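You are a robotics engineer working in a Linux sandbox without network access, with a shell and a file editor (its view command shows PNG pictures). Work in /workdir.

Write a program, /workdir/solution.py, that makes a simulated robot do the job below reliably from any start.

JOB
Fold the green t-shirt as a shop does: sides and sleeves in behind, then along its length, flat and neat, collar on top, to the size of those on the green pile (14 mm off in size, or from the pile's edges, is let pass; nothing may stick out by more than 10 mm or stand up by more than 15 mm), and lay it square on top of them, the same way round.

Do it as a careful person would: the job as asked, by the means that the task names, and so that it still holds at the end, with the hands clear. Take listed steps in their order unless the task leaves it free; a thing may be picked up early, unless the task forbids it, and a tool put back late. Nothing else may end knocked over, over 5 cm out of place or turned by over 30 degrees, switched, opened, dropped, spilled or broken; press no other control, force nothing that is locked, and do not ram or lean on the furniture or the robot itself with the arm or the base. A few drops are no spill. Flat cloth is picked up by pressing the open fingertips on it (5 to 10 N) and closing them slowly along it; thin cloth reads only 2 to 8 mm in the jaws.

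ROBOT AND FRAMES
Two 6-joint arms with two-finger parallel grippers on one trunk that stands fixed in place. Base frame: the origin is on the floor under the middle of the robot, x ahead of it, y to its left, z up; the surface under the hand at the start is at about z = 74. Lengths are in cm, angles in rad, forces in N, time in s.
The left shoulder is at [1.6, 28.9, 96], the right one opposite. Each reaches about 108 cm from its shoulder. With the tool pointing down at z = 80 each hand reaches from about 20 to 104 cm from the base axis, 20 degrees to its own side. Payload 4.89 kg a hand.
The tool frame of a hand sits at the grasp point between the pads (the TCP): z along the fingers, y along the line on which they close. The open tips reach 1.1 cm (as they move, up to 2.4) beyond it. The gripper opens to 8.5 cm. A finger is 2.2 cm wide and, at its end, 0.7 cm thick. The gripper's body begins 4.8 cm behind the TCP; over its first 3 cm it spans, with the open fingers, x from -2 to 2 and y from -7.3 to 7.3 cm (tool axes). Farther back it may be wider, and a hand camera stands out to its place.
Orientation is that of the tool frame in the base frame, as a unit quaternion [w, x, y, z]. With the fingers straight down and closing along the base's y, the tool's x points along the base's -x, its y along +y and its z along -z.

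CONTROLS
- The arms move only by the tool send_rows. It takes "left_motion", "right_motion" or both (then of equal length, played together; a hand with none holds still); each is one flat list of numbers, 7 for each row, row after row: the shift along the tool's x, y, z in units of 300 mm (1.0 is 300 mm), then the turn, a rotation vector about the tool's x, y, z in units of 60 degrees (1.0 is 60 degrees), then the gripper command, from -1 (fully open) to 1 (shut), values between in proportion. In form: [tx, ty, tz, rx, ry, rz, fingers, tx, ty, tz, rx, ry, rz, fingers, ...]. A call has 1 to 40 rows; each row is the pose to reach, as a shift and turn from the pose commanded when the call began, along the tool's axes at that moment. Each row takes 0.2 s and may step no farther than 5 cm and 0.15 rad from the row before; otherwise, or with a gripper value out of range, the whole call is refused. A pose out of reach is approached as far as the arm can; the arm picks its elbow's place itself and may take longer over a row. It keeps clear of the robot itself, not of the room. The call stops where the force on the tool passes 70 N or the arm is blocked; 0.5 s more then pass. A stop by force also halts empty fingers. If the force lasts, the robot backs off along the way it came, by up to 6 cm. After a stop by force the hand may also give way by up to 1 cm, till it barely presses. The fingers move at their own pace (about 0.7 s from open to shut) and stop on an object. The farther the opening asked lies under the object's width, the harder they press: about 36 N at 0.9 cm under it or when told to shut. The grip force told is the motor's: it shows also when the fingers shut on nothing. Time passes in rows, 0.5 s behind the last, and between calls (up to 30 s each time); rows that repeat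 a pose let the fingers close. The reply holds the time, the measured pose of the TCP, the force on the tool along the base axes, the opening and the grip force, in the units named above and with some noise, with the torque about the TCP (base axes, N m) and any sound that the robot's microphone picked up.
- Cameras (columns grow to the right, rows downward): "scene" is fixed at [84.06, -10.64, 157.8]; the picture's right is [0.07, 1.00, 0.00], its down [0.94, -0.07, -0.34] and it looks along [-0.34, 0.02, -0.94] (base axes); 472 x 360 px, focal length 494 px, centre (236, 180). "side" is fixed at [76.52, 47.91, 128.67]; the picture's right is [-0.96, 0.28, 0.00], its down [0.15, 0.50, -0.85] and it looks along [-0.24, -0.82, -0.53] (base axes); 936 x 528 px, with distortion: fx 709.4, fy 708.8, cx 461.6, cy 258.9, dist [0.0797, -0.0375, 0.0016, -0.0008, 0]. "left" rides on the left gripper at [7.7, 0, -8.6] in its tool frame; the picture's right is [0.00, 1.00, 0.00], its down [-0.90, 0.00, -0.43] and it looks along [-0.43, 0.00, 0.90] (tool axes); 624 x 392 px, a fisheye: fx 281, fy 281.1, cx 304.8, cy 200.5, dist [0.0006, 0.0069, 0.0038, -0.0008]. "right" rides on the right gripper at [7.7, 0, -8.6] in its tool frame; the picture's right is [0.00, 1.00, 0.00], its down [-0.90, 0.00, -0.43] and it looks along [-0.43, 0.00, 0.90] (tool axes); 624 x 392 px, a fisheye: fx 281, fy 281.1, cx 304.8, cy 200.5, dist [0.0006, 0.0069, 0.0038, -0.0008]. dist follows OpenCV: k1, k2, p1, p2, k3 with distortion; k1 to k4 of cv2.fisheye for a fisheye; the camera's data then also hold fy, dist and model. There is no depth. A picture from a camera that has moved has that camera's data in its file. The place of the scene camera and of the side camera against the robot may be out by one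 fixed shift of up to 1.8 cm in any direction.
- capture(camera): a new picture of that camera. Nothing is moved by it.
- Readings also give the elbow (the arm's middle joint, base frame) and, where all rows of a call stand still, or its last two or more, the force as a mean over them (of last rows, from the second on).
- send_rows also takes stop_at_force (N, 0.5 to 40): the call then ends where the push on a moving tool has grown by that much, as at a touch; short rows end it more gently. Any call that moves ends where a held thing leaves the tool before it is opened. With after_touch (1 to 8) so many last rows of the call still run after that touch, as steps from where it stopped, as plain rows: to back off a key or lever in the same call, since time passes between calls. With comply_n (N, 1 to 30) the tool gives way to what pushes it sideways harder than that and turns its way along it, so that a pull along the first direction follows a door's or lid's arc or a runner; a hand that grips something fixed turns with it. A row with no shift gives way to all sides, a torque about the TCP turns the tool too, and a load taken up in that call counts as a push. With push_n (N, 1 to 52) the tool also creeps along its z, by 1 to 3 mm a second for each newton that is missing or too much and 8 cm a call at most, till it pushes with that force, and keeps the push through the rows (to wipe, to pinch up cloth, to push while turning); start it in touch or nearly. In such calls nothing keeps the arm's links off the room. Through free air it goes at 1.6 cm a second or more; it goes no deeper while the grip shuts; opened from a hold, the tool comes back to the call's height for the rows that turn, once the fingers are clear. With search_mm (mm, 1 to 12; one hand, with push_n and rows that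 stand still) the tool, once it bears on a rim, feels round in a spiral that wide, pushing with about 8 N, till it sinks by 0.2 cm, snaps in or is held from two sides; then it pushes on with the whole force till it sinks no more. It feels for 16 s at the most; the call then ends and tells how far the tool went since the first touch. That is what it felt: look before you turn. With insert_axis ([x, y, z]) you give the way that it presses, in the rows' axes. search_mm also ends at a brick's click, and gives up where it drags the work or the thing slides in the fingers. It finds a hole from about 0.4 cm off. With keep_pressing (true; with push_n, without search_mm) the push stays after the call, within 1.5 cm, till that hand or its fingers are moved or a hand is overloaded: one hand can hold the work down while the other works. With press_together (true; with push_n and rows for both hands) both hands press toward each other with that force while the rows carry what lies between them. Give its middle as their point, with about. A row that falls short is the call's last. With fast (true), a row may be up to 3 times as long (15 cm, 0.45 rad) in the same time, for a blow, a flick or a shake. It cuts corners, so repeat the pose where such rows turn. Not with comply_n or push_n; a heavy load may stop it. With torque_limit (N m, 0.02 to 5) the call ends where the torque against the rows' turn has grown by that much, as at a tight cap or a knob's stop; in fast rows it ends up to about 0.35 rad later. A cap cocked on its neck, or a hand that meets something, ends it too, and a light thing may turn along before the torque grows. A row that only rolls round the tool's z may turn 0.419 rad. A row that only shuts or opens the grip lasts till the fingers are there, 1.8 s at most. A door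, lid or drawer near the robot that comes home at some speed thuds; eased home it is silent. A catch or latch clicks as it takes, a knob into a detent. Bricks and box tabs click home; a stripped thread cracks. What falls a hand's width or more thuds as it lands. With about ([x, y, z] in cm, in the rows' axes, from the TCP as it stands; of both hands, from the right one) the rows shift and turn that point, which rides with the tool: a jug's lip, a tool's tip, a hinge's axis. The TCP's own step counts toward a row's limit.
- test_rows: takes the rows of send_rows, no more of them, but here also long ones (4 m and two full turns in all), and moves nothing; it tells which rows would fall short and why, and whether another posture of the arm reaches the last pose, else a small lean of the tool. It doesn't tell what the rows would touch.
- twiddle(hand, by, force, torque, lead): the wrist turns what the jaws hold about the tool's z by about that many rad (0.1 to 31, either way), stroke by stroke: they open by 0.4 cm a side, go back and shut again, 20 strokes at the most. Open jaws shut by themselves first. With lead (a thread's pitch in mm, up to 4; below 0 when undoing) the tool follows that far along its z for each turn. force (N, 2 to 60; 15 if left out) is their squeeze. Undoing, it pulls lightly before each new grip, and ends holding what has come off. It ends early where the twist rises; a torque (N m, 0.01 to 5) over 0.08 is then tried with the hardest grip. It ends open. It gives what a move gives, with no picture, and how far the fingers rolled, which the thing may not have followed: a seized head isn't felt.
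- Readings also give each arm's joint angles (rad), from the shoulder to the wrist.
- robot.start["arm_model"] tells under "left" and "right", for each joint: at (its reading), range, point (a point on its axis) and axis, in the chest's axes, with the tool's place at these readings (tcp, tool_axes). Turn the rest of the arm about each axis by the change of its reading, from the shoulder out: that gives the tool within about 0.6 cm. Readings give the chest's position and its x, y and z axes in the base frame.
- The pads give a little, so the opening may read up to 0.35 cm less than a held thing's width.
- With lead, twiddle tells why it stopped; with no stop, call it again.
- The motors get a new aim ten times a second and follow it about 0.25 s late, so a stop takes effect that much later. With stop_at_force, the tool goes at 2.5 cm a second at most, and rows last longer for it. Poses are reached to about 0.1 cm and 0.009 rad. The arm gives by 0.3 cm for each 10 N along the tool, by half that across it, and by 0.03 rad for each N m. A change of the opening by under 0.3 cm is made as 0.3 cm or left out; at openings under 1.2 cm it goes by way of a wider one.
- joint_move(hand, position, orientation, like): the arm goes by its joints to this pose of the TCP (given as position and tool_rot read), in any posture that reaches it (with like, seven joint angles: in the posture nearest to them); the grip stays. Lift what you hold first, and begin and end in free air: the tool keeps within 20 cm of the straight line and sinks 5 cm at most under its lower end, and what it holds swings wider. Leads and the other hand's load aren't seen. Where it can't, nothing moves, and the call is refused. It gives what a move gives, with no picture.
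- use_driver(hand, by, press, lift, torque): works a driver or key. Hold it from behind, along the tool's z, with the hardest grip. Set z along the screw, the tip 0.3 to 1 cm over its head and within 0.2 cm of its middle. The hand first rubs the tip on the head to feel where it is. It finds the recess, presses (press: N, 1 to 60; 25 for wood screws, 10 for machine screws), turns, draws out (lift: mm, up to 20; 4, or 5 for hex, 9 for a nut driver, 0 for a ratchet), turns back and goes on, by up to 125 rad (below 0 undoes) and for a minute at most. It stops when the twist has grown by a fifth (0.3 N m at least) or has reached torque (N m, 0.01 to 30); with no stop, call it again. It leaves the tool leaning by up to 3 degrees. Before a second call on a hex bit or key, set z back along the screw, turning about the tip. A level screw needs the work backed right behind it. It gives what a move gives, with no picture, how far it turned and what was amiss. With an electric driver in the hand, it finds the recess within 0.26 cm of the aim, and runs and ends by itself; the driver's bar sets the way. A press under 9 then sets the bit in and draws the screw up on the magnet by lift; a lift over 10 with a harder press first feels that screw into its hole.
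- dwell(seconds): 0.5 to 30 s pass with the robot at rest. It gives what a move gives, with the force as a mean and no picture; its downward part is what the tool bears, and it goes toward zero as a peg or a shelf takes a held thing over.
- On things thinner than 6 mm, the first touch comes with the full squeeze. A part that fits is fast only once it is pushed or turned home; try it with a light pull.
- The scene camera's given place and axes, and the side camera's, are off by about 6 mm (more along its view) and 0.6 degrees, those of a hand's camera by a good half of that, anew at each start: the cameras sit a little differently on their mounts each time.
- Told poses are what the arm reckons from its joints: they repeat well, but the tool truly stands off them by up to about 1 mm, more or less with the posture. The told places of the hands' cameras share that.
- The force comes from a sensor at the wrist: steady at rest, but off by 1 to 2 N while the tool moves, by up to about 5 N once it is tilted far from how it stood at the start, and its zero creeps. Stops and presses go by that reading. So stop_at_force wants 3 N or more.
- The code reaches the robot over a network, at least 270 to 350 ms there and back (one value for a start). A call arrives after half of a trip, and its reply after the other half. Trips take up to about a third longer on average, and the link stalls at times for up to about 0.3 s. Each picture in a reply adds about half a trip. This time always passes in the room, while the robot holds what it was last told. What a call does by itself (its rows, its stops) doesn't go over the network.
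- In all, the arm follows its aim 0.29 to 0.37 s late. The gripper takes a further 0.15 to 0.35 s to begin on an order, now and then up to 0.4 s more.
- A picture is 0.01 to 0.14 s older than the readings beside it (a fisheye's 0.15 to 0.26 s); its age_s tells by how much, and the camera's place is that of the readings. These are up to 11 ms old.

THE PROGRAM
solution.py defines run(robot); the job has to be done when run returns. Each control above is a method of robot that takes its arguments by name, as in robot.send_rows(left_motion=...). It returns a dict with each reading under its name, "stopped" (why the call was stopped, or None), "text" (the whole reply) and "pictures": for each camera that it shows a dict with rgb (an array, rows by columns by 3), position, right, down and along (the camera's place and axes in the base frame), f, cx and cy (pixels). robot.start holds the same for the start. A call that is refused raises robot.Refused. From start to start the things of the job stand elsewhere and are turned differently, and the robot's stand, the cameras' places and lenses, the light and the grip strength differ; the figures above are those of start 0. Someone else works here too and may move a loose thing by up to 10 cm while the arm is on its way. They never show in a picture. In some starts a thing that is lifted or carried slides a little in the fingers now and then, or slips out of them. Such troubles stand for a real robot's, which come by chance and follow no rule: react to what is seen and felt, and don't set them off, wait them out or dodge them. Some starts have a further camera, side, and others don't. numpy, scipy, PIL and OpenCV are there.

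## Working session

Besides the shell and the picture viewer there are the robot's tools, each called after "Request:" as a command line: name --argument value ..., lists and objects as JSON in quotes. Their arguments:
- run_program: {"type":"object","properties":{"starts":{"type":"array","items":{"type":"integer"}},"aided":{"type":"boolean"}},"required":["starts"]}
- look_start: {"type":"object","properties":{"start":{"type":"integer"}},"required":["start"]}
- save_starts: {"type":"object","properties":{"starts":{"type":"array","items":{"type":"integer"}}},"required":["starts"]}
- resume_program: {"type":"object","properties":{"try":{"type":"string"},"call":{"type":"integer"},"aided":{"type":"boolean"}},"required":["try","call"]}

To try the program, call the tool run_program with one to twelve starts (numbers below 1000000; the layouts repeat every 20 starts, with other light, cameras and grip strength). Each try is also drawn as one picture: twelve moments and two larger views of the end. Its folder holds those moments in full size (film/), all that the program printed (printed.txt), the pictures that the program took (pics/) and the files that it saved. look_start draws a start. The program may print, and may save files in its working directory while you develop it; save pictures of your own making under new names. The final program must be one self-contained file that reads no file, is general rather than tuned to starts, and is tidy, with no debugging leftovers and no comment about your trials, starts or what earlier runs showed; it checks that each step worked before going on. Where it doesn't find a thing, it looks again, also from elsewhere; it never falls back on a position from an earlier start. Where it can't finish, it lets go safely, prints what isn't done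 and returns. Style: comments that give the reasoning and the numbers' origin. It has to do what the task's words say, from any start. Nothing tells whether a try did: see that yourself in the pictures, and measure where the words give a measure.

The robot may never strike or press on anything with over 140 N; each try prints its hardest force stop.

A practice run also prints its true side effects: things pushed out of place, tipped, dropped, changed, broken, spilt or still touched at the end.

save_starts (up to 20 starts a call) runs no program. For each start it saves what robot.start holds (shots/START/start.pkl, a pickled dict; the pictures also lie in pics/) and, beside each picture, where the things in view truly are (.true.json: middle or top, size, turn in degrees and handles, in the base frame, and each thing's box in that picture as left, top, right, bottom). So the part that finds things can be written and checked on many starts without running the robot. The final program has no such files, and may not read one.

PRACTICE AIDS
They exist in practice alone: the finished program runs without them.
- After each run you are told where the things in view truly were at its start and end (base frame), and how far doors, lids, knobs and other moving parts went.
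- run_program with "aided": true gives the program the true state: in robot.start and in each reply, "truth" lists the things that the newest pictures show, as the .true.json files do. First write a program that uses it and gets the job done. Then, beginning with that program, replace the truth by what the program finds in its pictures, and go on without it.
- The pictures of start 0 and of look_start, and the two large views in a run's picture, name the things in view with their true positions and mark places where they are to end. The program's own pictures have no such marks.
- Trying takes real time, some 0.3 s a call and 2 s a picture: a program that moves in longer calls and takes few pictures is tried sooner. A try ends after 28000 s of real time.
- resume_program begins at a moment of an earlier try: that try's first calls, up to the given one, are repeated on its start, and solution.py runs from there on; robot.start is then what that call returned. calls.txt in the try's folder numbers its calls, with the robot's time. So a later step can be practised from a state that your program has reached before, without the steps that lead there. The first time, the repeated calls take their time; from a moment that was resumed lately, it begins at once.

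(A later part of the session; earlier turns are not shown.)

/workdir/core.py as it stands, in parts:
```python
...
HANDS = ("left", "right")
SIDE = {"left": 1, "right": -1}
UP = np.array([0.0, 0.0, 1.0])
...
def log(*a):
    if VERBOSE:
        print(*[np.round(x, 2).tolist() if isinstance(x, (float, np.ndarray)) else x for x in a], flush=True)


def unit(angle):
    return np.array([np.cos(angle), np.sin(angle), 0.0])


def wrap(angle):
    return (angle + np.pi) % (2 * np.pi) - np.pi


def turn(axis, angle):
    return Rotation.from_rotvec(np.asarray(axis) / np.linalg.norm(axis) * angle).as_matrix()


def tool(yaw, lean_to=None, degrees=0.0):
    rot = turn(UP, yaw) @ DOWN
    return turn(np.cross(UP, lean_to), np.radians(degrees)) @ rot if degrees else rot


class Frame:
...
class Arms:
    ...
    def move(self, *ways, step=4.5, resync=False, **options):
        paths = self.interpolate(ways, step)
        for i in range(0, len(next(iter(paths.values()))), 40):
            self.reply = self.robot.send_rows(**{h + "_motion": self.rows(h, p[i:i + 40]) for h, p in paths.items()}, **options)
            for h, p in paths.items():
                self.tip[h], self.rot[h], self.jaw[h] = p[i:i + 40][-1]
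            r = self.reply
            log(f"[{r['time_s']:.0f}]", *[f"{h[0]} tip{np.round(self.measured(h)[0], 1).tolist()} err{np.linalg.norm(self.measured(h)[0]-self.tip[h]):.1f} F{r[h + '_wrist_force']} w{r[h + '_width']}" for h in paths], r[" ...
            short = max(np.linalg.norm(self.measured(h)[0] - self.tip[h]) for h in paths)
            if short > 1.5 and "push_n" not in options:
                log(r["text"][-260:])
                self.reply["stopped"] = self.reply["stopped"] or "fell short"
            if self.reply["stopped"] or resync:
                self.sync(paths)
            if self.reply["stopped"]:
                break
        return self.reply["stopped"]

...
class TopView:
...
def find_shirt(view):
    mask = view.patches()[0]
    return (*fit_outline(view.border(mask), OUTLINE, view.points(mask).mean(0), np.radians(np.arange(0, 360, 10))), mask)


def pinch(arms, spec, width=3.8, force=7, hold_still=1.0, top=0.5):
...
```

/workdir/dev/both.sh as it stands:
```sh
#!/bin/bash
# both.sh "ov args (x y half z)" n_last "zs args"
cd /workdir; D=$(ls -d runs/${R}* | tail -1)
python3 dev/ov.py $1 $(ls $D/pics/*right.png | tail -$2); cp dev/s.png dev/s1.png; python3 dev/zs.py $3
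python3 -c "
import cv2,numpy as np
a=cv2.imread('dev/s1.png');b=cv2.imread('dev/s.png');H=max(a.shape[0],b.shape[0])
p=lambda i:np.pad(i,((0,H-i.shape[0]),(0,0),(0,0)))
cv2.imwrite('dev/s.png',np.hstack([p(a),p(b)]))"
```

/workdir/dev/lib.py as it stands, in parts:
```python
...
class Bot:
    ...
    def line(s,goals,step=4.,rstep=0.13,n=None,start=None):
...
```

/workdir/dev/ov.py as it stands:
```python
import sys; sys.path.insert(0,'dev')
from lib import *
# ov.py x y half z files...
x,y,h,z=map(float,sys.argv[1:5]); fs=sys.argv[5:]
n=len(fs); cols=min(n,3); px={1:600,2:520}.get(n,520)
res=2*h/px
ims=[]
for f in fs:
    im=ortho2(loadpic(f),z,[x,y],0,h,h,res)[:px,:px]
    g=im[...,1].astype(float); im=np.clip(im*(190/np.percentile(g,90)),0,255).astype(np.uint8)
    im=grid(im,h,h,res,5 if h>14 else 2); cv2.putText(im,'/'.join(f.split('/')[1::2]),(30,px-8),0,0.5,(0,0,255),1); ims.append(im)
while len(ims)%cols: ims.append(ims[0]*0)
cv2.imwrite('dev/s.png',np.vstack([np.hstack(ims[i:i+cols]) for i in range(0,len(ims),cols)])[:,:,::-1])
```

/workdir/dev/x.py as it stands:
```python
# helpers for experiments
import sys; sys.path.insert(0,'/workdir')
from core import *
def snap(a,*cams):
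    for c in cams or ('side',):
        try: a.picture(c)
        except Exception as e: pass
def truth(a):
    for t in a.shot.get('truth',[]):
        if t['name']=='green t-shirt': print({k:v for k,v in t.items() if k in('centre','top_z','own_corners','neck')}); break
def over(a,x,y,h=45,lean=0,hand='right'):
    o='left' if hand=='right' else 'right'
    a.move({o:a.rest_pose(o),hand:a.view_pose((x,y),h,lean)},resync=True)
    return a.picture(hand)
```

View /workdir/dev/s.png

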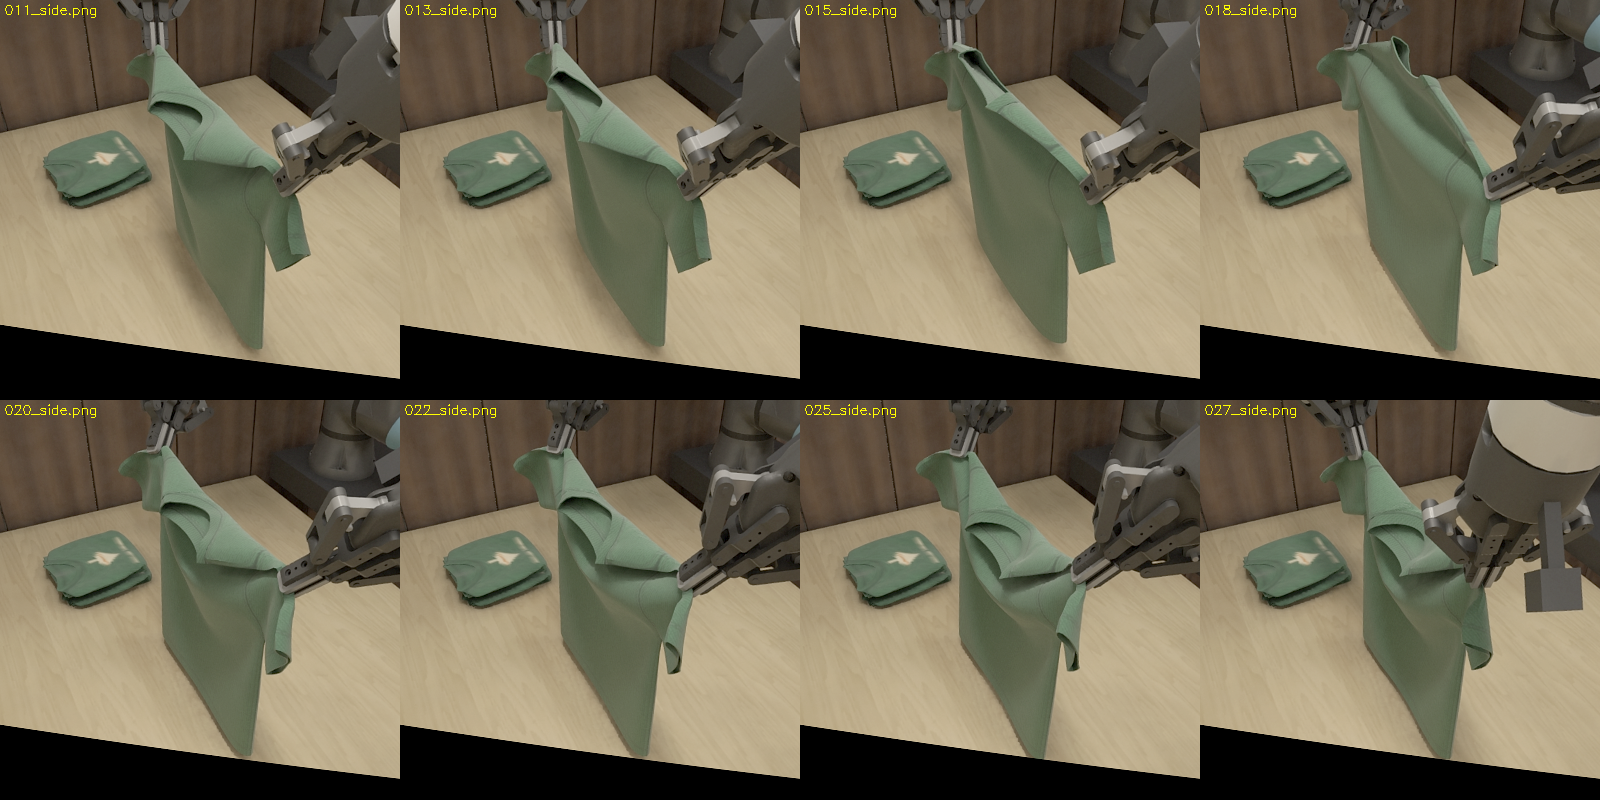

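```bash
cd /workdir
cat runs/004_start10/solution.py; cat runs/012_start10/solution.py; cat runs/016_start10/solution.py
cat > solution.py <<'E'
import sys; sys.path.insert(0,'/workdir/dev')
from x import *
import core
def run(robot):
    a=Arms(robot); a.jaw={h:0 for h in HANDS}
    for h in HANDS: a.tip[h]=a.tip[h]-0.35*UP
    F=Frame(40.35,-2.49,np.radians(3.1))
    TE=16.0; sl=np.radians(29.5); S=31.9-(TE-11.7)*0.566-2.6*np.cos(sl); T=TE-2.6*np.sin(sl)
    def R(h,yaw,al=0,ga=0):
        o=unit(yaw+SIDE[h]*sl)
        return turn(unit(yaw-np.pi/2),np.radians(al))@tool(yaw+SIDE[h]*(sl-np.pi/2),o,ga)
    G=Frame(77,1,0)
    w=lambda s,z,al,ga,dt=0.7,**k:{**{h:(G(s,SIDE[h]*(T+dt),z),R(h,0,al,ga),0) for h in HANDS},**k}
    v=lambda s,z,al,ga,dt:{h:(F(s,SIDE[h]*(T+dt),z),R(h,F.yaw,al,ga),0) for h in HANDS}
    a.move(v(S-1,3,30,25,0),v(S-3,9,60,50,.3),v(S-6,22,95,75,.5),w(0,S+2.5,135,95),w(4,S+2,135,95),w(4,S+2,135,95,rows=3),step=2.5)
    a.move(w(0,S-1,135,95),w(-11,S-7.5,135,95),step=2); snap(a,'side')
    a.move(w(-(S-4),12,145,105),step=2); snap(a,'side')
    a.move(w(-(S+0.7),5,165,122,.5),w(-(S+1.8),1.5,172,130,.4),step=2); snap(a,'side','scene')
    off=lambda d,z,jaw,**k:{**{h:(G(-(S+1.8),SIDE[h]*(T+.4),z)+d*unit(np.pi-SIDE[h]*sl),R(h,0,172,130),jaw) for h in HANDS},**k}
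    a.move(off(0,1.9,2.2,rows=2),off(0,1.9,2.2,rows=2),off(3.3,4.8,2.2),off(2,14,2.2),step=2.5)
    F,g,m=find_shirt(TopView([over(a,59,1)],Frame(59,1,0),(30,35),cell=0.15)); log(F,np.percentile(g,[50,90,99])); truth(a); snap(a,'side')
E
```

```text
import sys,os
sys.path.insert(0,'/workdir/dev')
from lib import *
def side(b,P,yaw,sg,far,near,hem,sl,E=8.0):
    out=u2(yaw+np.pi/2)*sg
    R=ori(yaw+np.pi)
    pts={far:hem,near:sl}
    pinch(b,{h:(P(s,sg*t),out,R) for h,(s,t) in pts.items()})
    b.cap(far);b.cap(near)
    ways=[]
    for a in np.linspace(0,1,9)[1:]:
        w={}
        for h,(s,t) in pts.items():
            d=t-E-0.35
            w[h]=(P(s,sg*(E+0.35+d*np.cos(a*np.pi)),1.3*a+0.8*d*np.sin(a*np.pi)+0.5*np.sin(a*np.pi)),ori(yaw+np.pi,-out,45*max(0,(a-0.3)/0.7)),0)
        ways.append(w)
    move(b,ways[:4],step=2); b.cap('side')
    move(b,ways[4:],step=2); b.cap('side');b.cap(far)
    w=ways[-1]
    move(b,[{h:(t+UP*0.4,R,2.0) for h,(t,R,g) in w.items()},{'n':2,**{h:(t+UP*0.4,R,2.0) for h,(t,R,g) in w.items()}},{h:(t-out*3+UP*3,R,2.0) for h,(t,R,g) in w.items()},{h:(t-out*3+UP*12,ori(yaw+np.pi),2.0) for h,(t,R,g) in w.items()}],resync=True)
def run(robot):
    b=Bot(robot)
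    P=F([69.3,3.1],np.pi)
    b.go(right=([45,-18,95],DOWN,3),left=([66,8,95],DOWN,3),step=4.5,rstep=0.145)
    side(b,P,np.pi,1,'left','right',(2,10.8),(24,17.0))
    park(b);b.cap('side')
    look(b,'right',55,3,104)
    b.go(right=([66,-2,95],DOWN,3),left=([45,22,95],DOWN,3),step=4.5,rstep=0.145)
    side(b,P,np.pi,-1,'right','left',(2,10.8),(23,16.5))
    park(b);b.cap('side')
    look(b,'right',55,3,104)
import sys,os
sys.path.insert(0,'/workdir/dev')
from lib import *
SG={'left':1,'right':-1}
def run(robot):
    b=Bot(robot)
    park(b)
    yc=3.6; ex=u2(0)
    R={h:ori(-SG[h]*np.pi/2) for h in HANDS}
    xm=39.7
    pinch(b,{h:(np.array([xm,yc+SG[h]*6.7,TZ+0.8]),-ex,R[h]) for h in HANDS},W=3.8,shift=0.5,force=9)
    b.cap('left');b.cap('right')
    xm=38.9; E=53.4
    ways=[]
    for a in np.linspace(0,1,9)[1:]:
        d=E-0.6-xm
        ways.append({h:(np.array([E-0.6-d*np.cos(a*np.pi),yc+SG[h]*6.7,TZ+0.4+1.3*a+0.8*d*np.sin(a*np.pi)]),ori(-SG[h]*np.pi/2,ex,40*max(0,(a-0.3)/0.7)),0) for h in HANDS})
    move(b,ways[:4],step=2); b.cap('side')
    move(b,ways[4:6],step=2); b.cap('side')
    move(b,ways[6:],step=2); b.cap('side')
    w=ways[-1]
    move(b,[{h:(t+UP*0.4,Q,2.0) for h,(t,Q,g) in w.items()},{'n':2,**{h:(t+UP*0.4,Q,2.0) for h,(t,Q,g) in w.items()}},{h:(t+ex*3+UP*3,Q,2.0) for h,(t,Q,g) in w.items()},{h:(t+ex*3+UP*12,R[h],2.0) for h,(t,Q,g) in w.items()}],resync=True)
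    b.go(right=(np.array([55,-30,100.]),DOWN,8.5),left=(np.array([60,24,86.]),ori(-np.pi/2,u2(np.pi/2),55),8.5),step=4.5,rstep=0.145)
    b.cap('left')
    park(b);b.cap('side')
    look(b,'right',62,3,92)
    print(truth(b.last)['green t-shirt'])
import sys,os
sys.path.insert(0,'/workdir/dev')
from lib import *
SG={'left':1,'right':-1}
def run(robot):
    b=Bot(robot)
    out=u2(-np.pi/2); E=np.array([61.8,-5.2,TZ]); W=4.0
    R=ori(0)
    b.go(right=(np.array([60,-8,92.]),R,W),left=(np.array([50,5,100.]),ori(0,u2(0),25),8.5),step=4.5,rstep=0.145) if 0 else None
    pinch(b,{'right':(E-out*2.9+UP*1.2,out,R)},W=W,force=6,shift=0.3)
    b.cap('side');b.cap('right')
    p=tipof(b,'right')
    C=np.array([67.9,-34.1,78.]); a=np.radians(5); d=u2(a); o=u2(a-np.pi/2)
    move(b,[{'right':(p+out*2+UP*4+d*1.5,R,0)},{'right':(C-o*17+UP*6+d*0.5,ori(0.25),0)}])
    b.cap('side');b.cap('right')
    move(b,[{'right':(C-o*8+UP*6.5+d*0.5,ori(a),0)}])
    b.cap('side');b.cap('right')
    move(b,[{'right':(C+o*3+UP*6+d*0.3,ori(a,-o,10),0)}])
    b.cap('side');b.cap('right')
    R1=ori(a,-o,20)
    move(b,[{'right':(C+o*5.8+UP*3,R1,0)},{'right':(C+o*6.2+UP*1.0,R1,0)}],step=1)
    b.cap('side');b.cap('right')
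    move(b,[{'n':4,'right':(C+o*7.2+UP*1.6,R1,4)},{'n':2,'right':(C+o*7.2+UP*1.6,R1,4)},{'right':(C+o*7.5+UP*6,R1,4)},{'right':(C+o*2+UP*14,R1,4)}])
    park(b);b.cap('side')
    look(b,'right',68,-34,96)
    print(truth(b.last)['green t-shirt'])
```

Request:
resume_program --try "runs/022_start10" --call 5 --aided true

```text
start 10: the program ran to its end; ended at 36 s after 12 calls; force stops 0; side effects: none; picture: runs/024_start10/film.png
truly, at the start (base frame, cm): green t-shirt middle [58.3, -1.8, 74.2], its own corners (two of the hem, then the upper outer ends) [[39.4, 10.8, 74.2], [40.7, -16.1, 74.4], [68.0, -22.3, 74.3], [66.0, 19.5, 74.3]], the middle of its top edge [74.3, -1.0, 74.2], 100% lying open; duster middle [61.2, 38.0, 75.8], its own corners [[58.7, 49.2, 74.5], [60.5, 39.5, 74.1], [70.2, 29.5, 74.8], [55.1, 40.9, 74.3]], 25% lying open; folded green t-shirt middle [67.9, -34.1, 77.0], turned -85.0 degrees; folded green t-shirt middle [67.7, -33.6, 75.0], turned -88.0 degrees
truly, at the end (base frame, cm): green t-shirt middle [57.1, 0.7, 74.3], its own corners (two of the hem, then the upper outer ends) [[75.0, 13.9, 74.2], [75.0, -12.3, 74.5], [48.9, -19.8, 75.0], [48.6, 21.2, 75.0]], the middle of its top edge [42.1, 0.6, 74.2], 100% lying open; duster middle [61.2, 38.0, 75.8], its own corners [[58.7, 49.2, 74.5], [60.5, 39.5, 74.1], [70.2, 29.5, 74.8], [55.1, 40.9, 74.3]], 25% lying open
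[18] l tip[81.0, 16.5, 103.2] err0.1 F[-0.4, -0.3, -0.6] w0.36 r tip[80.9, -14.4, 103.2] err0.1 F[-0.4, 0.6, 0.9] w0.36 
[21] l tip[65.9, 16.5, 93.8] err0.1 F[0.4, -0.5, -0.5] w0.36 r tip[65.9, -14.4, 93.8] err0.2 F[-0.4, 1.1, 0.9] w0.36 
[24] l tip[53.8, 16.4, 86.1] err0.1 F[0.2, 0.0, -0.3] w0.36 r tip[53.7, -14.4, 86.1] err0.1 F[0.1, 1.2, 0.7] w0.33 
[27] l tip[47.9, 16.1, 75.6] err0.1 F[-0.3, -0.5, -0.4] w0.36 r tip[47.9, -14.1, 75.6] err0.1 F[-0.1, 1.2, 2.0] w0.33 
[31] l tip[46.2, 17.1, 88.2] err0.1 F[-0.3, 0.4, -1.0] w2.25 r tip[46.1, -15.0, 88.1] err0.1 F[0.2, 0.9, 0.9] w2.25 
[35] l tip[48.0, 32.0, 102.2] err0.1 F[0.7, 0.4, -0.5] w8.52 r tip[58.7, 1.0, 108.1] err0.1 F[0.1, 0.1, 0.5] w8.52 
Frame(75.86,1.22,-179.3deg) [0.26, 0.69, 1.13]
{'centre': [57.1, 0.7, 74.3], 'top_z': 75.9, 'own_corners': [[75.0, 13.9, 74.2], [75.0, -12.3, 74.5], [48.9, -19.8, 75.0], [48.6, 21.2, 75.0]], 'neck': [42.1, 0.6, 74.2]}
```

```bash
cd /workdir && dev/both.sh "59 1 25 74.3" 1 "2 400 24 _side 72,1,85 62,1,80 59,1,76"
```

```text
(no output)
```

View /workdir/dev/s.png

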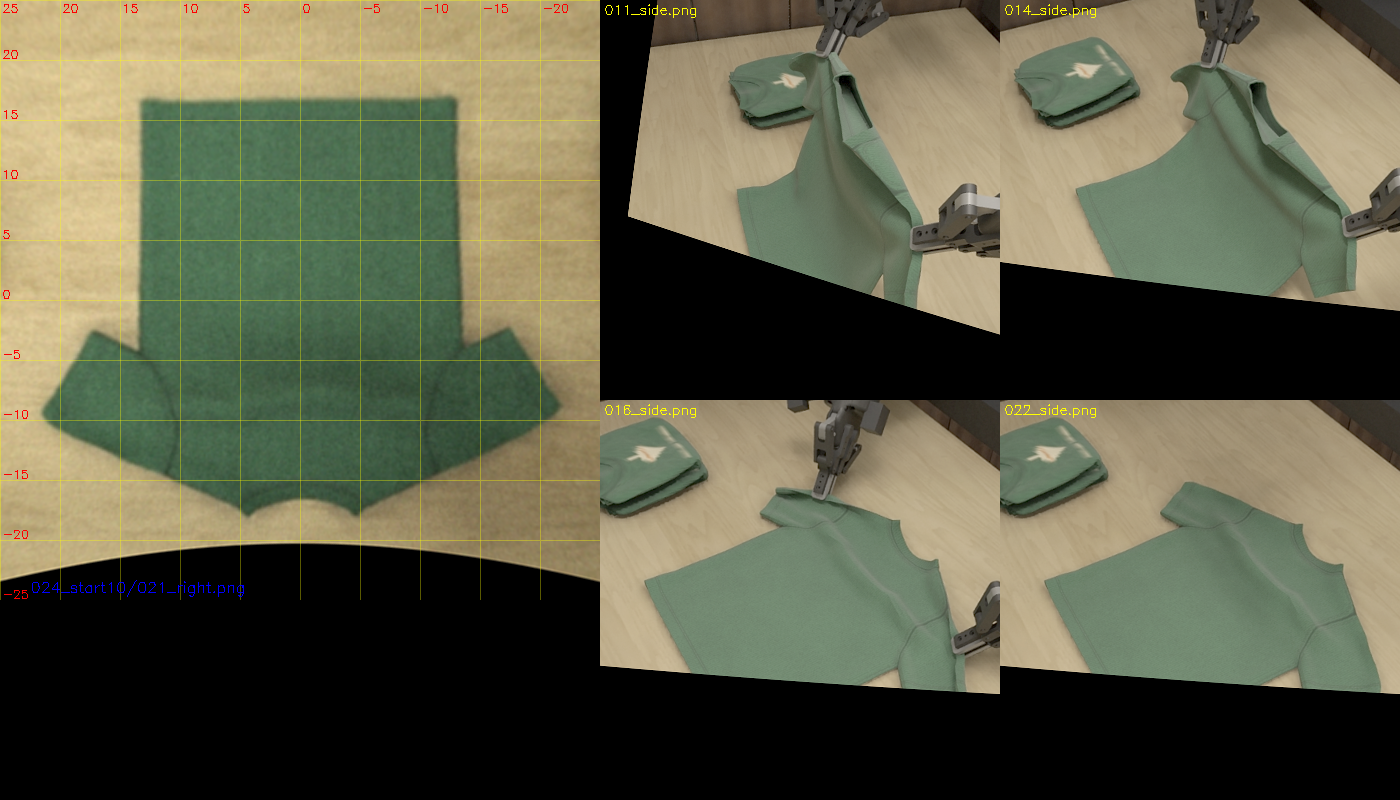

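```bash
cd /workdir
cat >> core.py <<'E'


def mirror_tool(yaw, out, axis, rolled, leaned):
    "The tool that pinched with this yaw, leaned toward out and then rolled with the cloth about the fold's axis."
    return turn(axis, np.radians(rolled)) @ tool(yaw, out, leaned)


def fold(arms, grips, line, inward, low=1.3, rise=0.8, lean=45, snaps=None):
    "grips: hand -> (place, out, tool yaw); line: a point of the line about which the pinched places are mirrored"
    axis = np.cross(UP, inward)
    ways = []
    for f in np.linspace(0, 1, 9)[1:]:
        way = {}
        for h, (place, out, yaw) in grips.items():
            d = (line - place) @ inward
            tip = place + inward * d * (1 - np.cos(f * np.pi)) + UP * (low * f + (rise * d + 0.5) * np.sin(f * np.pi))
            way[h] = (tip, mirror_tool(yaw, out, axis, 180 * f, 180 * f - lean * max(0, (f - 0.3) / 0.7)), 0.0)
        ways.append(way)
    if snaps:
        for part in (ways[:4], ways[4:6], ways[6:]):
            arms.move(*part, step=2)
            snaps()
    else:
        arms.move(*ways, step=2)
    loose = {h: (tip + 0.4 * UP, rot, 2.2) for h, (tip, rot, _) in ways[-1].items()}
    back = lambda d, z: {h: (tip - d * rot[:, 2] + z * UP, rot, jaw) for h, (tip, rot, jaw) in loose.items()}
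    arms.move({**loose, "rows": 2}, {**loose, "rows": 2}, back(4.2, 0), back(4.2, 8), step=2.5)
E
cat > solution.py <<'E'
import sys; sys.path.insert(0,'/workdir/dev')
from x import *
import core
def run(robot):
    a=Arms(robot); a.jaw={h:0 for h in HANDS}; core.VERBOSE=False
    for h in HANDS: a.tip[h]=a.tip[h]-0.35*UP
    F=Frame(40.35,-2.49,np.radians(3.1))
    TE=16.0; sl=np.radians(29.5); S=31.9-(TE-11.7)*0.566-2.6*np.cos(sl); T=TE-2.6*np.sin(sl)
    def R(h,yaw,al=0,ga=0):
        o=unit(yaw+SIDE[h]*sl)
        return turn(unit(yaw-np.pi/2),np.radians(al))@tool(yaw+SIDE[h]*(sl-np.pi/2),o,ga)
    G=Frame(78,1,0)
    w=lambda s,z,al,ga,dt=0.7,**k:{**{h:(G(s,SIDE[h]*(T+dt),z),R(h,0,al,ga),0) for h in HANDS},**k}
    v=lambda s,z,al,ga,dt:{h:(F(s,SIDE[h]*(T+dt),z),R(h,F.yaw,al,ga),0) for h in HANDS}
    a.move(v(S-1,3,30,25,0),v(S-3,9,60,50,.3),v(S-6,22,95,75,.5),w(0,S+2.5,135,95),w(4,S+2,135,95),w(4,S+2,135,95,rows=3),step=2.5)
    a.move(w(0,S-1,135,95),w(-11,S-7.5,135,95),w(-(S-3),13,142,102),w(-(S+1.5),8,150,110),step=2); snap(a,'side')
    a.move(w(-(S+2.4),4,165,122,.6),w(-(S+2.4),1.5,172,130,.4),step=2); snap(a,'side')
    off=lambda d,z,jaw,**k:{**{h:(G(-(S+2.4),SIDE[h]*(T+.4),z)+d*unit(np.pi-SIDE[h]*sl),R(h,0,172,130),jaw) for h in HANDS},**k}
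    a.move(off(0,1.9,2.2,rows=2),off(0,1.9,2.2,rows=2),off(3.3,4.8,2.2),off(2,14,2.2),step=2.5)
    F,g,m=find_shirt(TopView([over(a,58,1)],Frame(59,1,0),(30,35),cell=0.15)); print(F,np.percentile(g,[50,90,99])); truth(a); snap(a,'side')
    core.VERBOSE=True
    for sg,far,near in((1,'left','right'),(-1,'right','left')):
        E=7.6
        out=F.across*sg; oc=-0.518*F.along+0.855*out
        yo=lambda o:wrap(np.arctan2(o[1],o[0])+sg*np.pi/2)
        grips={far:(F(2,sg*10.8),out,yo(out)),near:(F(24.1,sg*17.2),oc,yo(oc))}
        a.move({h:(p+18*UP,tool(y),3.8) for h,(p,o,y) in grips.items()})
        pinch(a,{h:(p,o,tool(y)) for h,(p,o,y) in grips.items()})
        fold(a,grips,F(0,sg*(E+0.35)),-out,snaps=lambda:snap(a,'side'))
        over(a,58,1,35); truth(a); snap(a,'side')
E
```

```text
(no output)
```

Request:
resume_program --try "runs/022_start10" --call 5 --aided true

```text
start 10: the program ran to its end; ended at 79 s after 37 calls; force stops 0; side effects: none; picture: runs/025_start10/film.png
truly, at the start (base frame, cm): green t-shirt middle [58.3, -1.8, 74.2], its own corners (two of the hem, then the upper outer ends) [[39.4, 10.8, 74.2], [40.7, -16.1, 74.4], [68.0, -22.3, 74.3], [66.0, 19.5, 74.3]], the middle of its top edge [74.3, -1.0, 74.2], 100% lying open; duster middle [61.2, 38.0, 75.8], its own corners [[58.7, 49.2, 74.5], [60.5, 39.5, 74.1], [70.2, 29.5, 74.8], [55.1, 40.9, 74.3]], 25% lying open; folded green t-shirt middle [67.9, -34.1, 77.0], turned -85.0 degrees; folded green t-shirt middle [67.7, -33.6, 75.0], turned -88.0 degrees
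truly, at the end (base frame, cm): green t-shirt middle [56.0, 1.4, 74.6], its own corners (two of the hem, then the upper outer ends) [[74.3, 13.2, 74.3], [72.4, -3.4, 75.1], [50.6, -5.8, 77.1], [51.2, 11.1, 77.6]], the middle of its top edge [41.0, 0.9, 74.2], 79% lying open; duster middle [61.2, 38.0, 75.8], its own corners [[58.7, 49.2, 74.5], [60.5, 39.5, 74.1], [70.2, 29.5, 74.8], [55.1, 40.9, 74.3]], 25% lying open; folded green t-shirt middle [67.9, -34.1, 77.0], turned -85.0 degrees; folded green t-shirt middle [67.7, -33.6, 75.0], turned -88.0 degrees
-0.2, 0.5] w8.49 r tip[59.5, 1.1, 98.1] err0.1 F[-0.5, 0.4, 0.9] w8.52 
{'centre': [55.8, 1.5, 74.5], 'top_z': 77.5, 'own_corners': [[73.8, 13.3, 74.2], [72.2, -3.6, 75.1], [50.5, -6.3, 77.1], [47.6, 20.9, 75.1]], 'neck': [41.0, 0.5, 74.2]}
[59] l tip[49.9, 18.1, 92.0] err0.1 F[0.5, -0.2, 0.1] w3.81 r tip[72.1, 11.8, 92.1] err0.1 F[-0.4, 0.0, 0.4] w3.84 
[61] l tip[50.9, 19.8, 74.7] err0.2 F[0.2, 0.0, 0.8] w3.81 r tip[72.1, 13.7, 74.7] err0.1 F[-0.5, 0.3, 0.1] w3.84 
[64] l tip[50.9, 19.8, 74.1] err0.7 F[-0.4, 0.6, 6.1] w3.81 r tip[72.1, 13.7, 74.1] err0.7 F[-1.1, -0.6, 5.9] w3.84 
[66] l tip[50.1, 18.3, 74.3] err0.2 F[1.9, 1.0, 5.6] w0.27 r tip[72.2, 12.0, 74.2] err0.2 F[-1.4, 2.5, 6.9] w0.24 
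[69] l tip[50.0, 15.0, 80.3] err6.6 F[-0.1, 0.5, 0.4] w0.21 r tip[72.0, 10.5, 76.7] err1.7 F[-0.7, 0.8, 0.2] w0.24 
ht_elbow: [37.6, -23.87, 117.88]
left joints allow a turn about the tool's z of: [2.967, -3.142]
right joints allow a turn about the tool's z of: [2.443, -3.491]
chest position: [0.01, 0.0, 96.02]
chest axes: [[1.0, 0.0, 0.0], [0.0, 1.0, 0.0], [0.0, 0.0, 1.0]]
[71] l tip[50.0, 14.3, 80.4] err12.0 F[-0.2, 0.3, 0.5] w0.21 r tip[72.0, 10.0, 76.8] err3.0 F[-1.2, -0.3, -0.1] w0.24 
[37.41, -25.02, 119.09]
left joints allow a turn about the tool's z of: [2.967, -2.967]
right joints allow a turn about the tool's z of: [2.443, -3.491]
chest position: [0.01, -0.01, 96.02]
chest axes: [[1.0, 0.0, 0.0], [0.0, 1.0, 0.0002], [0.0, -0.0002, 1.0]]
[73] l tip[50.0, 12.1, 80.1] err13.4 F[-0.1, 0.1, 0.5] w0.21 r tip[72.1, 9.1, 76.7] err3.2 F[-1.1, -0.1, 0.2] w0.24 
.0, 120.69]
left joints allow a turn about the tool's z of: [3.142, -2.793]
right joints allow a turn about the tool's z of: [2.618, -3.491]
chest position: [0.0, 0.01, 96.02]
chest axes: [[1.0, -0.0001, 0.0001], [0.0001, 1.0, -0.0001], [-0.0001, 0.0001, 1.0]]
[75] l tip[50.0, 9.9, 79.3] err15.0 F[0.0, 0.2, 0.5] w0.57 r tip[72.1, 8.3, 76.4] err11.5 F[-1.4, 0.2, -0.1] w0.48 
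ght_elbow: [37.4, -28.92, 121.5]
left joints allow a turn about the tool's z of: [3.316, -2.618]
right joints allow a turn about the tool's z of: [2.618, -3.316]
chest position: [0.01, 0.0, 96.02]
chest axes: [[1.0, 0.0, 0.0], [0.0, 1.0, 0.0], [0.0, 0.0, 1.0]]
[78] l tip[47.9, 31.9, 102.1] err0.1 F[0.1, 0.4, 0.4] w8.52 r tip[59.5, 1.0, 98.0] err0.1 F[-0.7, 0.0, 0.0] w8.52 
{'centre': [56.0, 1.4, 74.6], 'top_z': 77.6, 'own_corners': [[74.3, 13.2, 74.3], [72.4, -3.4, 75.1], [50.6, -5.8, 77.1], [51.2, 11.1, 77.6]], 'neck': [41.0, 0.9, 74.2]}
```

```bash
cd /workdir && cut -c1-200 runs/025_start10/printed.txt | head -14; dev/both.sh "58 1 22 74.3" 3 "3 330 20 _side 58,1,80 58,1,76"; python3 - <<'E'
import cv2,numpy as np
a=cv2.imread('/workdir/dev/s1.png');import subprocess
subprocess.run("cd /workdir; python3 dev/zs.py 5 360 20 _side 58,1,80 58,1,76",shell=True)
b=cv2.imread('/workdir/dev/s.png');W=max(a.shape[1],b.shape[1])
p=lambda i:np.pad(i,((0,0),(0,W-i.shape[1]),(0,0)))
cv2.imwrite('/workdir/dev/s.png',np.vstack([p(a),p(b)]))
E
```

```text
Frame(74.23,1.09,-179.5deg) [0.27520393 1.09449049 1.56721958]
{'centre': [55.7, 0.7, 74.3], 'top_z': 76.1, 'own_corners': [[73.4, 13.7, 74.2], [73.4, -12.3, 74.6], [47.4, -19.7, 75.0], [47.2, 21.0, 75.1]], 'neck': [41.0, 0.5, 74.2]}
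[38] l tip[72.3, -9.8, 91.9] err0.2 F[0.0, -0.3, -0.2] w3.81 r tip[50.4, -16.4, 92.0] err0.1 F[0.2, 0.7, -0.1] w3.75 
[40] l tip[72.4, -11.6, 74.7] err0.1 F[-0.2, 0.1, 0.2] w3.81 r tip[51.2, -17.9, 74.8] err0.1 F[-0.6, 0.6, 0.2] w3.75 
[42] l tip[72.4, -11.6, 74.1] err0.7 F[-1.2, 0.1, 7.7] w3.84 r tip[51.3, -17.9, 74.1] err0.7 F[-1.2, -0.6, 6.0] w3.81 
[45] l tip[72.4, -10.0, 74.2] err0.2 F[-0.8, -2.4, 6.9] w0.24 r tip[50.4, -16.4, 74.2] err0.2 F[1.1, -1.3, 5.5] w0.27 
[47] l tip[72.2, -8.4, 76.7] err1.7 F[0.1, -0.5, 0.4] w0.24 r tip[50.2, -13.3, 80.3] err6.7 F[-1.2, 0.1, -0.7] w0.27 
 cm and 0.087 rad)
left joints allow a turn about the tool's z of: [3.491, -2.443]
right joints allow a turn about the tool's z of: [3.142, -2.967]
chest position: [0.01, 0.0, 96.02]
chest axes: [[1.0, 0.0001, 0.0001], [-0.0001, 1.0, 0.0], [-0.0001, 0.0, 1.0]]
[49] l tip[72.3, -7.9, 76.8] err3.0 F[0.4, 0.5, 0.6] w0.24 r tip[50.2, -12.6, 80.4] err12.1 F[-0.2, 0.0, -0.4] w0.27 
 by 1.3 cm and 0.07 rad)
```

View /workdir/dev/s.png

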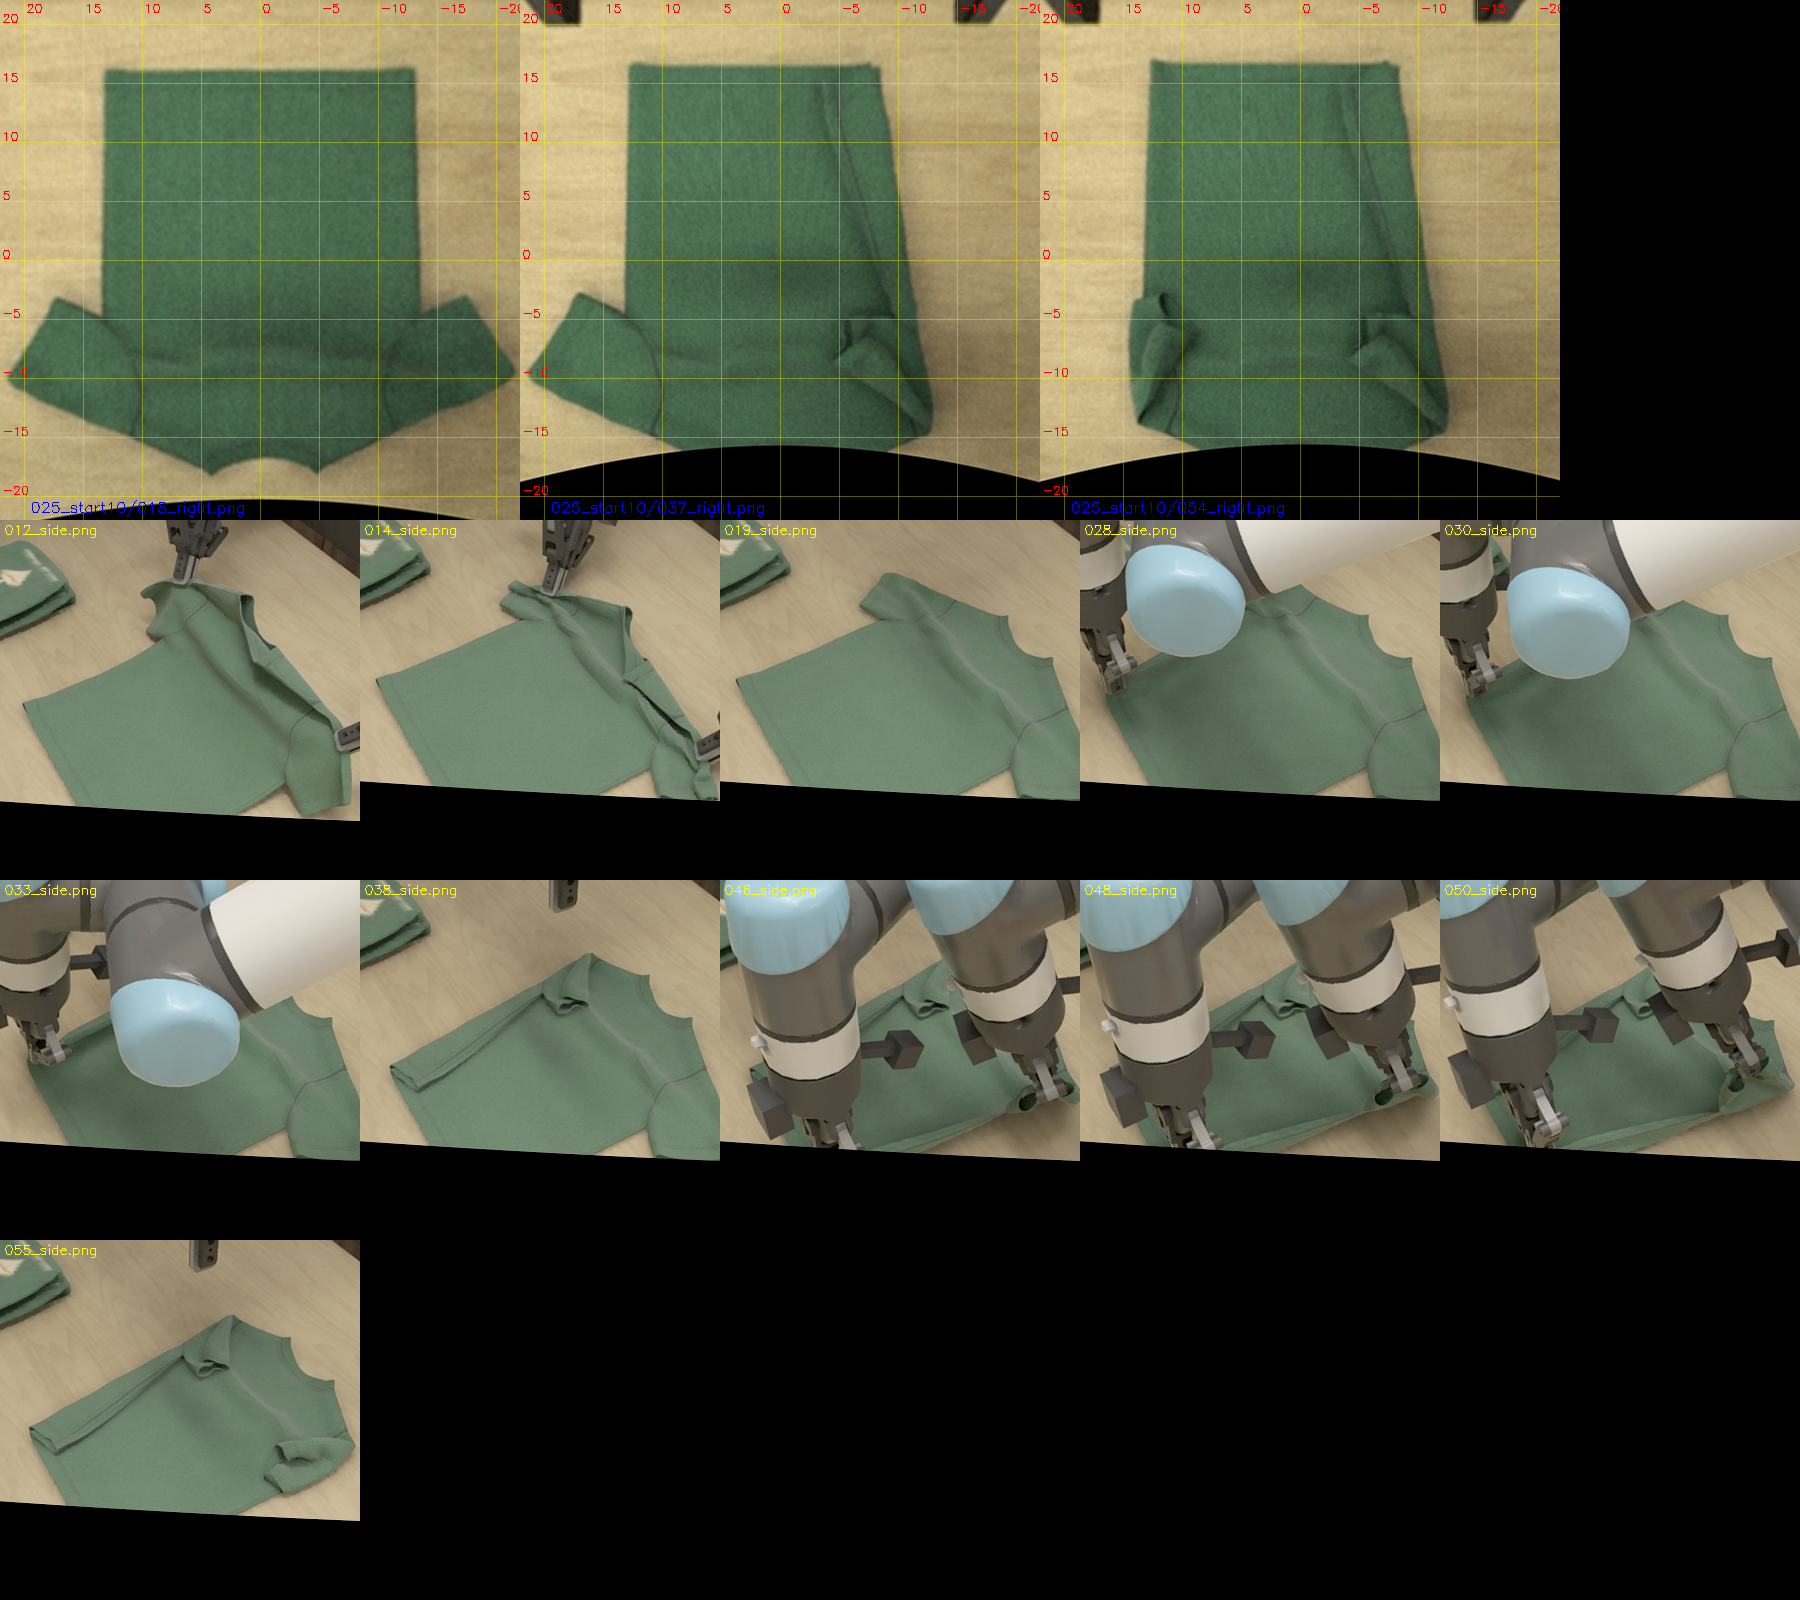

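```bash
cd /workdir
cat > dev/tv.sh <<'E'
#!/bin/bash
# tv.sh "ov args" n_last_right "zs args": top views above, side views below
cd /workdir; D=$(ls -d runs/${R}* | tail -1)
python3 dev/ov.py $1 $(ls $D/pics/*right.png | tail -$2); cp dev/s.png dev/s1.png; python3 dev/zs.py $3
python3 -c "
import cv2,numpy as np
a=cv2.imread('dev/s1.png');b=cv2.imread('dev/s.png');W=max(a.shape[1],b.shape[1])
p=lambda i:np.pad(i,((0,0),(0,W-i.shape[1]),(0,0)))
cv2.imwrite('dev/s.png',np.vstack([p(a),p(b)]))"
E
chmod +x dev/tv.sh
sed -i 's/log(r\["text"\]\[-260:\])/log([l[:200] for l in r["text"].splitlines() if "short" in l])/' core.py
cat > solution.py <<'E'
import sys; sys.path.insert(0,'/workdir/dev')
from x import *
import core
def run(robot):
    a=Arms(robot)
    F=Frame(75.6,0.9,np.radians(-179.5))
    for sg,far,near in((1,'left','right'),(-1,'right','left')):
        E=7.6
        out=F.across*sg
        yo=lambda o:wrap(np.arctan2(o[1],o[0])+sg*np.pi/2)
        grips={far:(F(2,sg*10.6),out,yo(out)),near:(F(25.7,sg*18.0),out,yo(out))}
        core.VERBOSE=False
        a.move({h:(p+18*UP,tool(y),3.8) for h,(p,o,y) in grips.items()})
        pinch(a,{h:(p,o,tool(y)) for h,(p,o,y) in grips.items()})
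        core.VERBOSE=True
        fold(a,grips,F(0,sg*(E+0.35)),-out,snaps=lambda:snap(a,'side'))
        core.VERBOSE=False
        over(a,55,1,38); truth(a); snap(a,'side')
E
```

```text
(no output)
```

Request:
resume_program --try "runs/024_start10" --call 17 --aided true

```text
start 10: the program ran to its end; ended at 74 s after 28 calls; force stops 1, the hardest at 70 N; side effects: none; picture: runs/026_start10/film.png
truly, at the start (base frame, cm): green t-shirt middle [58.3, -1.8, 74.2], its own corners (two of the hem, then the upper outer ends) [[39.4, 10.8, 74.2], [40.7, -16.1, 74.4], [68.0, -22.3, 74.3], [66.0, 19.5, 74.3]], the middle of its top edge [74.3, -1.0, 74.2], 100% lying open; duster middle [61.2, 38.0, 75.8], its own corners [[58.7, 49.2, 74.5], [60.5, 39.5, 74.1], [70.2, 29.5, 74.8], [55.1, 40.9, 74.3]], 25% lying open; folded green t-shirt middle [67.9, -34.1, 77.0], turned -85.0 degrees; folded green t-shirt middle [67.7, -33.6, 75.0], turned -88.0 degrees
truly, at the end (base frame, cm): green t-shirt middle [57.3, 2.6, 74.4], its own corners (two of the hem, then the upper outer ends) [[75.2, 13.5, 74.2], [74.8, -3.0, 75.1], [49.4, 4.3, 75.6], [48.9, 20.8, 75.0]], the middle of its top edge [42.0, 0.3, 74.2], 79% lying open; duster middle [61.2, 38.0, 75.8], its own corners [[58.7, 49.2, 74.5], [60.5, 39.5, 74.1], [70.2, 29.5, 74.8], [55.1, 40.9, 74.3]], 25% lying open; folded green t-shirt middle [67.9, -34.1, 77.0], turned -85.0 degrees; folded green t-shirt middle [67.7, -33.6, 75.0], turned -88.0 degrees
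7] l tip[73.6, -1.5, 86.7] err0.0 F[-0.6, 1.3, 0.2] w2.16 r tip[49.9, 5.8, 86.8] err0.1 F[1.2, 1.1, 0.2] w2.25 
{'centre': [57.3, 2.6, 74.4], 'top_z': 76.0, 'own_corners': [[75.2, 13.5, 74.2], [74.8, -3.0, 75.1], [49.4, 4.3, 75.6], [48.9, 20.8, 75.0]], 'neck': [42.0, 0.3, 74.2]}
[67] l tip[71.9, -1.9, 86.5] err24.7 F[0.1, 1.5, 0.6] w0.0 r tip[52.5, 4.0, 86.3] err23.3 F[1.3, 0.8, 0.6] w0.0 stopped in row 1 (left hand): the arm was blocked (arm near the other arm); the commanded pose is now the measured one
['left hand out of reach, approached as far as the arm can: row 1 (row 1: the arm would meet the other arm; short by 1.0 cm and 0.017 rad)', 'right hand out of reach, approached as far as the arm can: row 1 (row 1: the arm would meet the other arm; short by 0.8 cm and 0.017 rad)']
[68] l tip[71.9, -1.9, 86.5] err22.9 F[0.2, 1.6, 0.4] w0.0 r tip[52.5, 4.0, 86.3] err23.2 F[1.2, 0.7, 0.4] w0.0 stopped in row 1 (left hand): the arm was blocked (arm near the other arm); the commanded pose is now the measured one
['left hand out of reach, approached as far as the arm can: row 1 (row 1: the arm would meet the other arm; short by 1.1 cm and 0.052 rad)', 'right hand out of reach, approached as far as the arm can: row 1 (row 1: the arm would meet the other arm; short by 1.0 cm and 0.052 rad)']
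[70] l tip[71.9, -1.9, 86.5] err24.7 F[-0.1, 1.7, 0.4] w0.0 r tip[52.5, 4.0, 86.3] err23.8 F[1.3, 0.7, 0.5] w0.0 stopped in row 1 (left hand): the arm was blocked (arm near the other arm); the commanded pose is now the measured one
['left hand out of reach, approached as far as the arm can: row 1 (row 1: the arm would meet the other arm; short by 1.1 cm and 0.07 rad)', 'right hand out of reach, approached as far as the arm can: row 1 (row 1: the arm would meet the other arm; short by 1.1 cm and 0.07 rad)']
[71] l tip[71.9, -1.9, 86.5] err22.1 F[-0.1, 1.6, 0.4] w0.21 r tip[52.5, 4.0, 86.3] err21.1 F[1.1, 0.7, 0.5] w0.21 stopped in row 1 (left hand): the arm was blocked (arm near the other arm); the commanded pose is now the measured one
['left hand out of reach, approached as far as the arm can: row 1 (row 1: the arm would meet the other arm; short by 1.2 cm and 0.07 rad)', 'right hand out of reach, approached as far as the arm can: row 1 (row 1: the arm would meet the other arm; short by 1.2 cm and 0.07 rad)']
{'centre': [57.3, 2.6, 74.4], 'top_z': 76.0, 'own_corners': [[75.2, 13.5, 74.2], [74.8, -3.0, 75.1], [49.4, 4.3, 75.6], [48.9, 20.8, 75.0]], 'neck': [42.0, 0.3, 74.2]}
```

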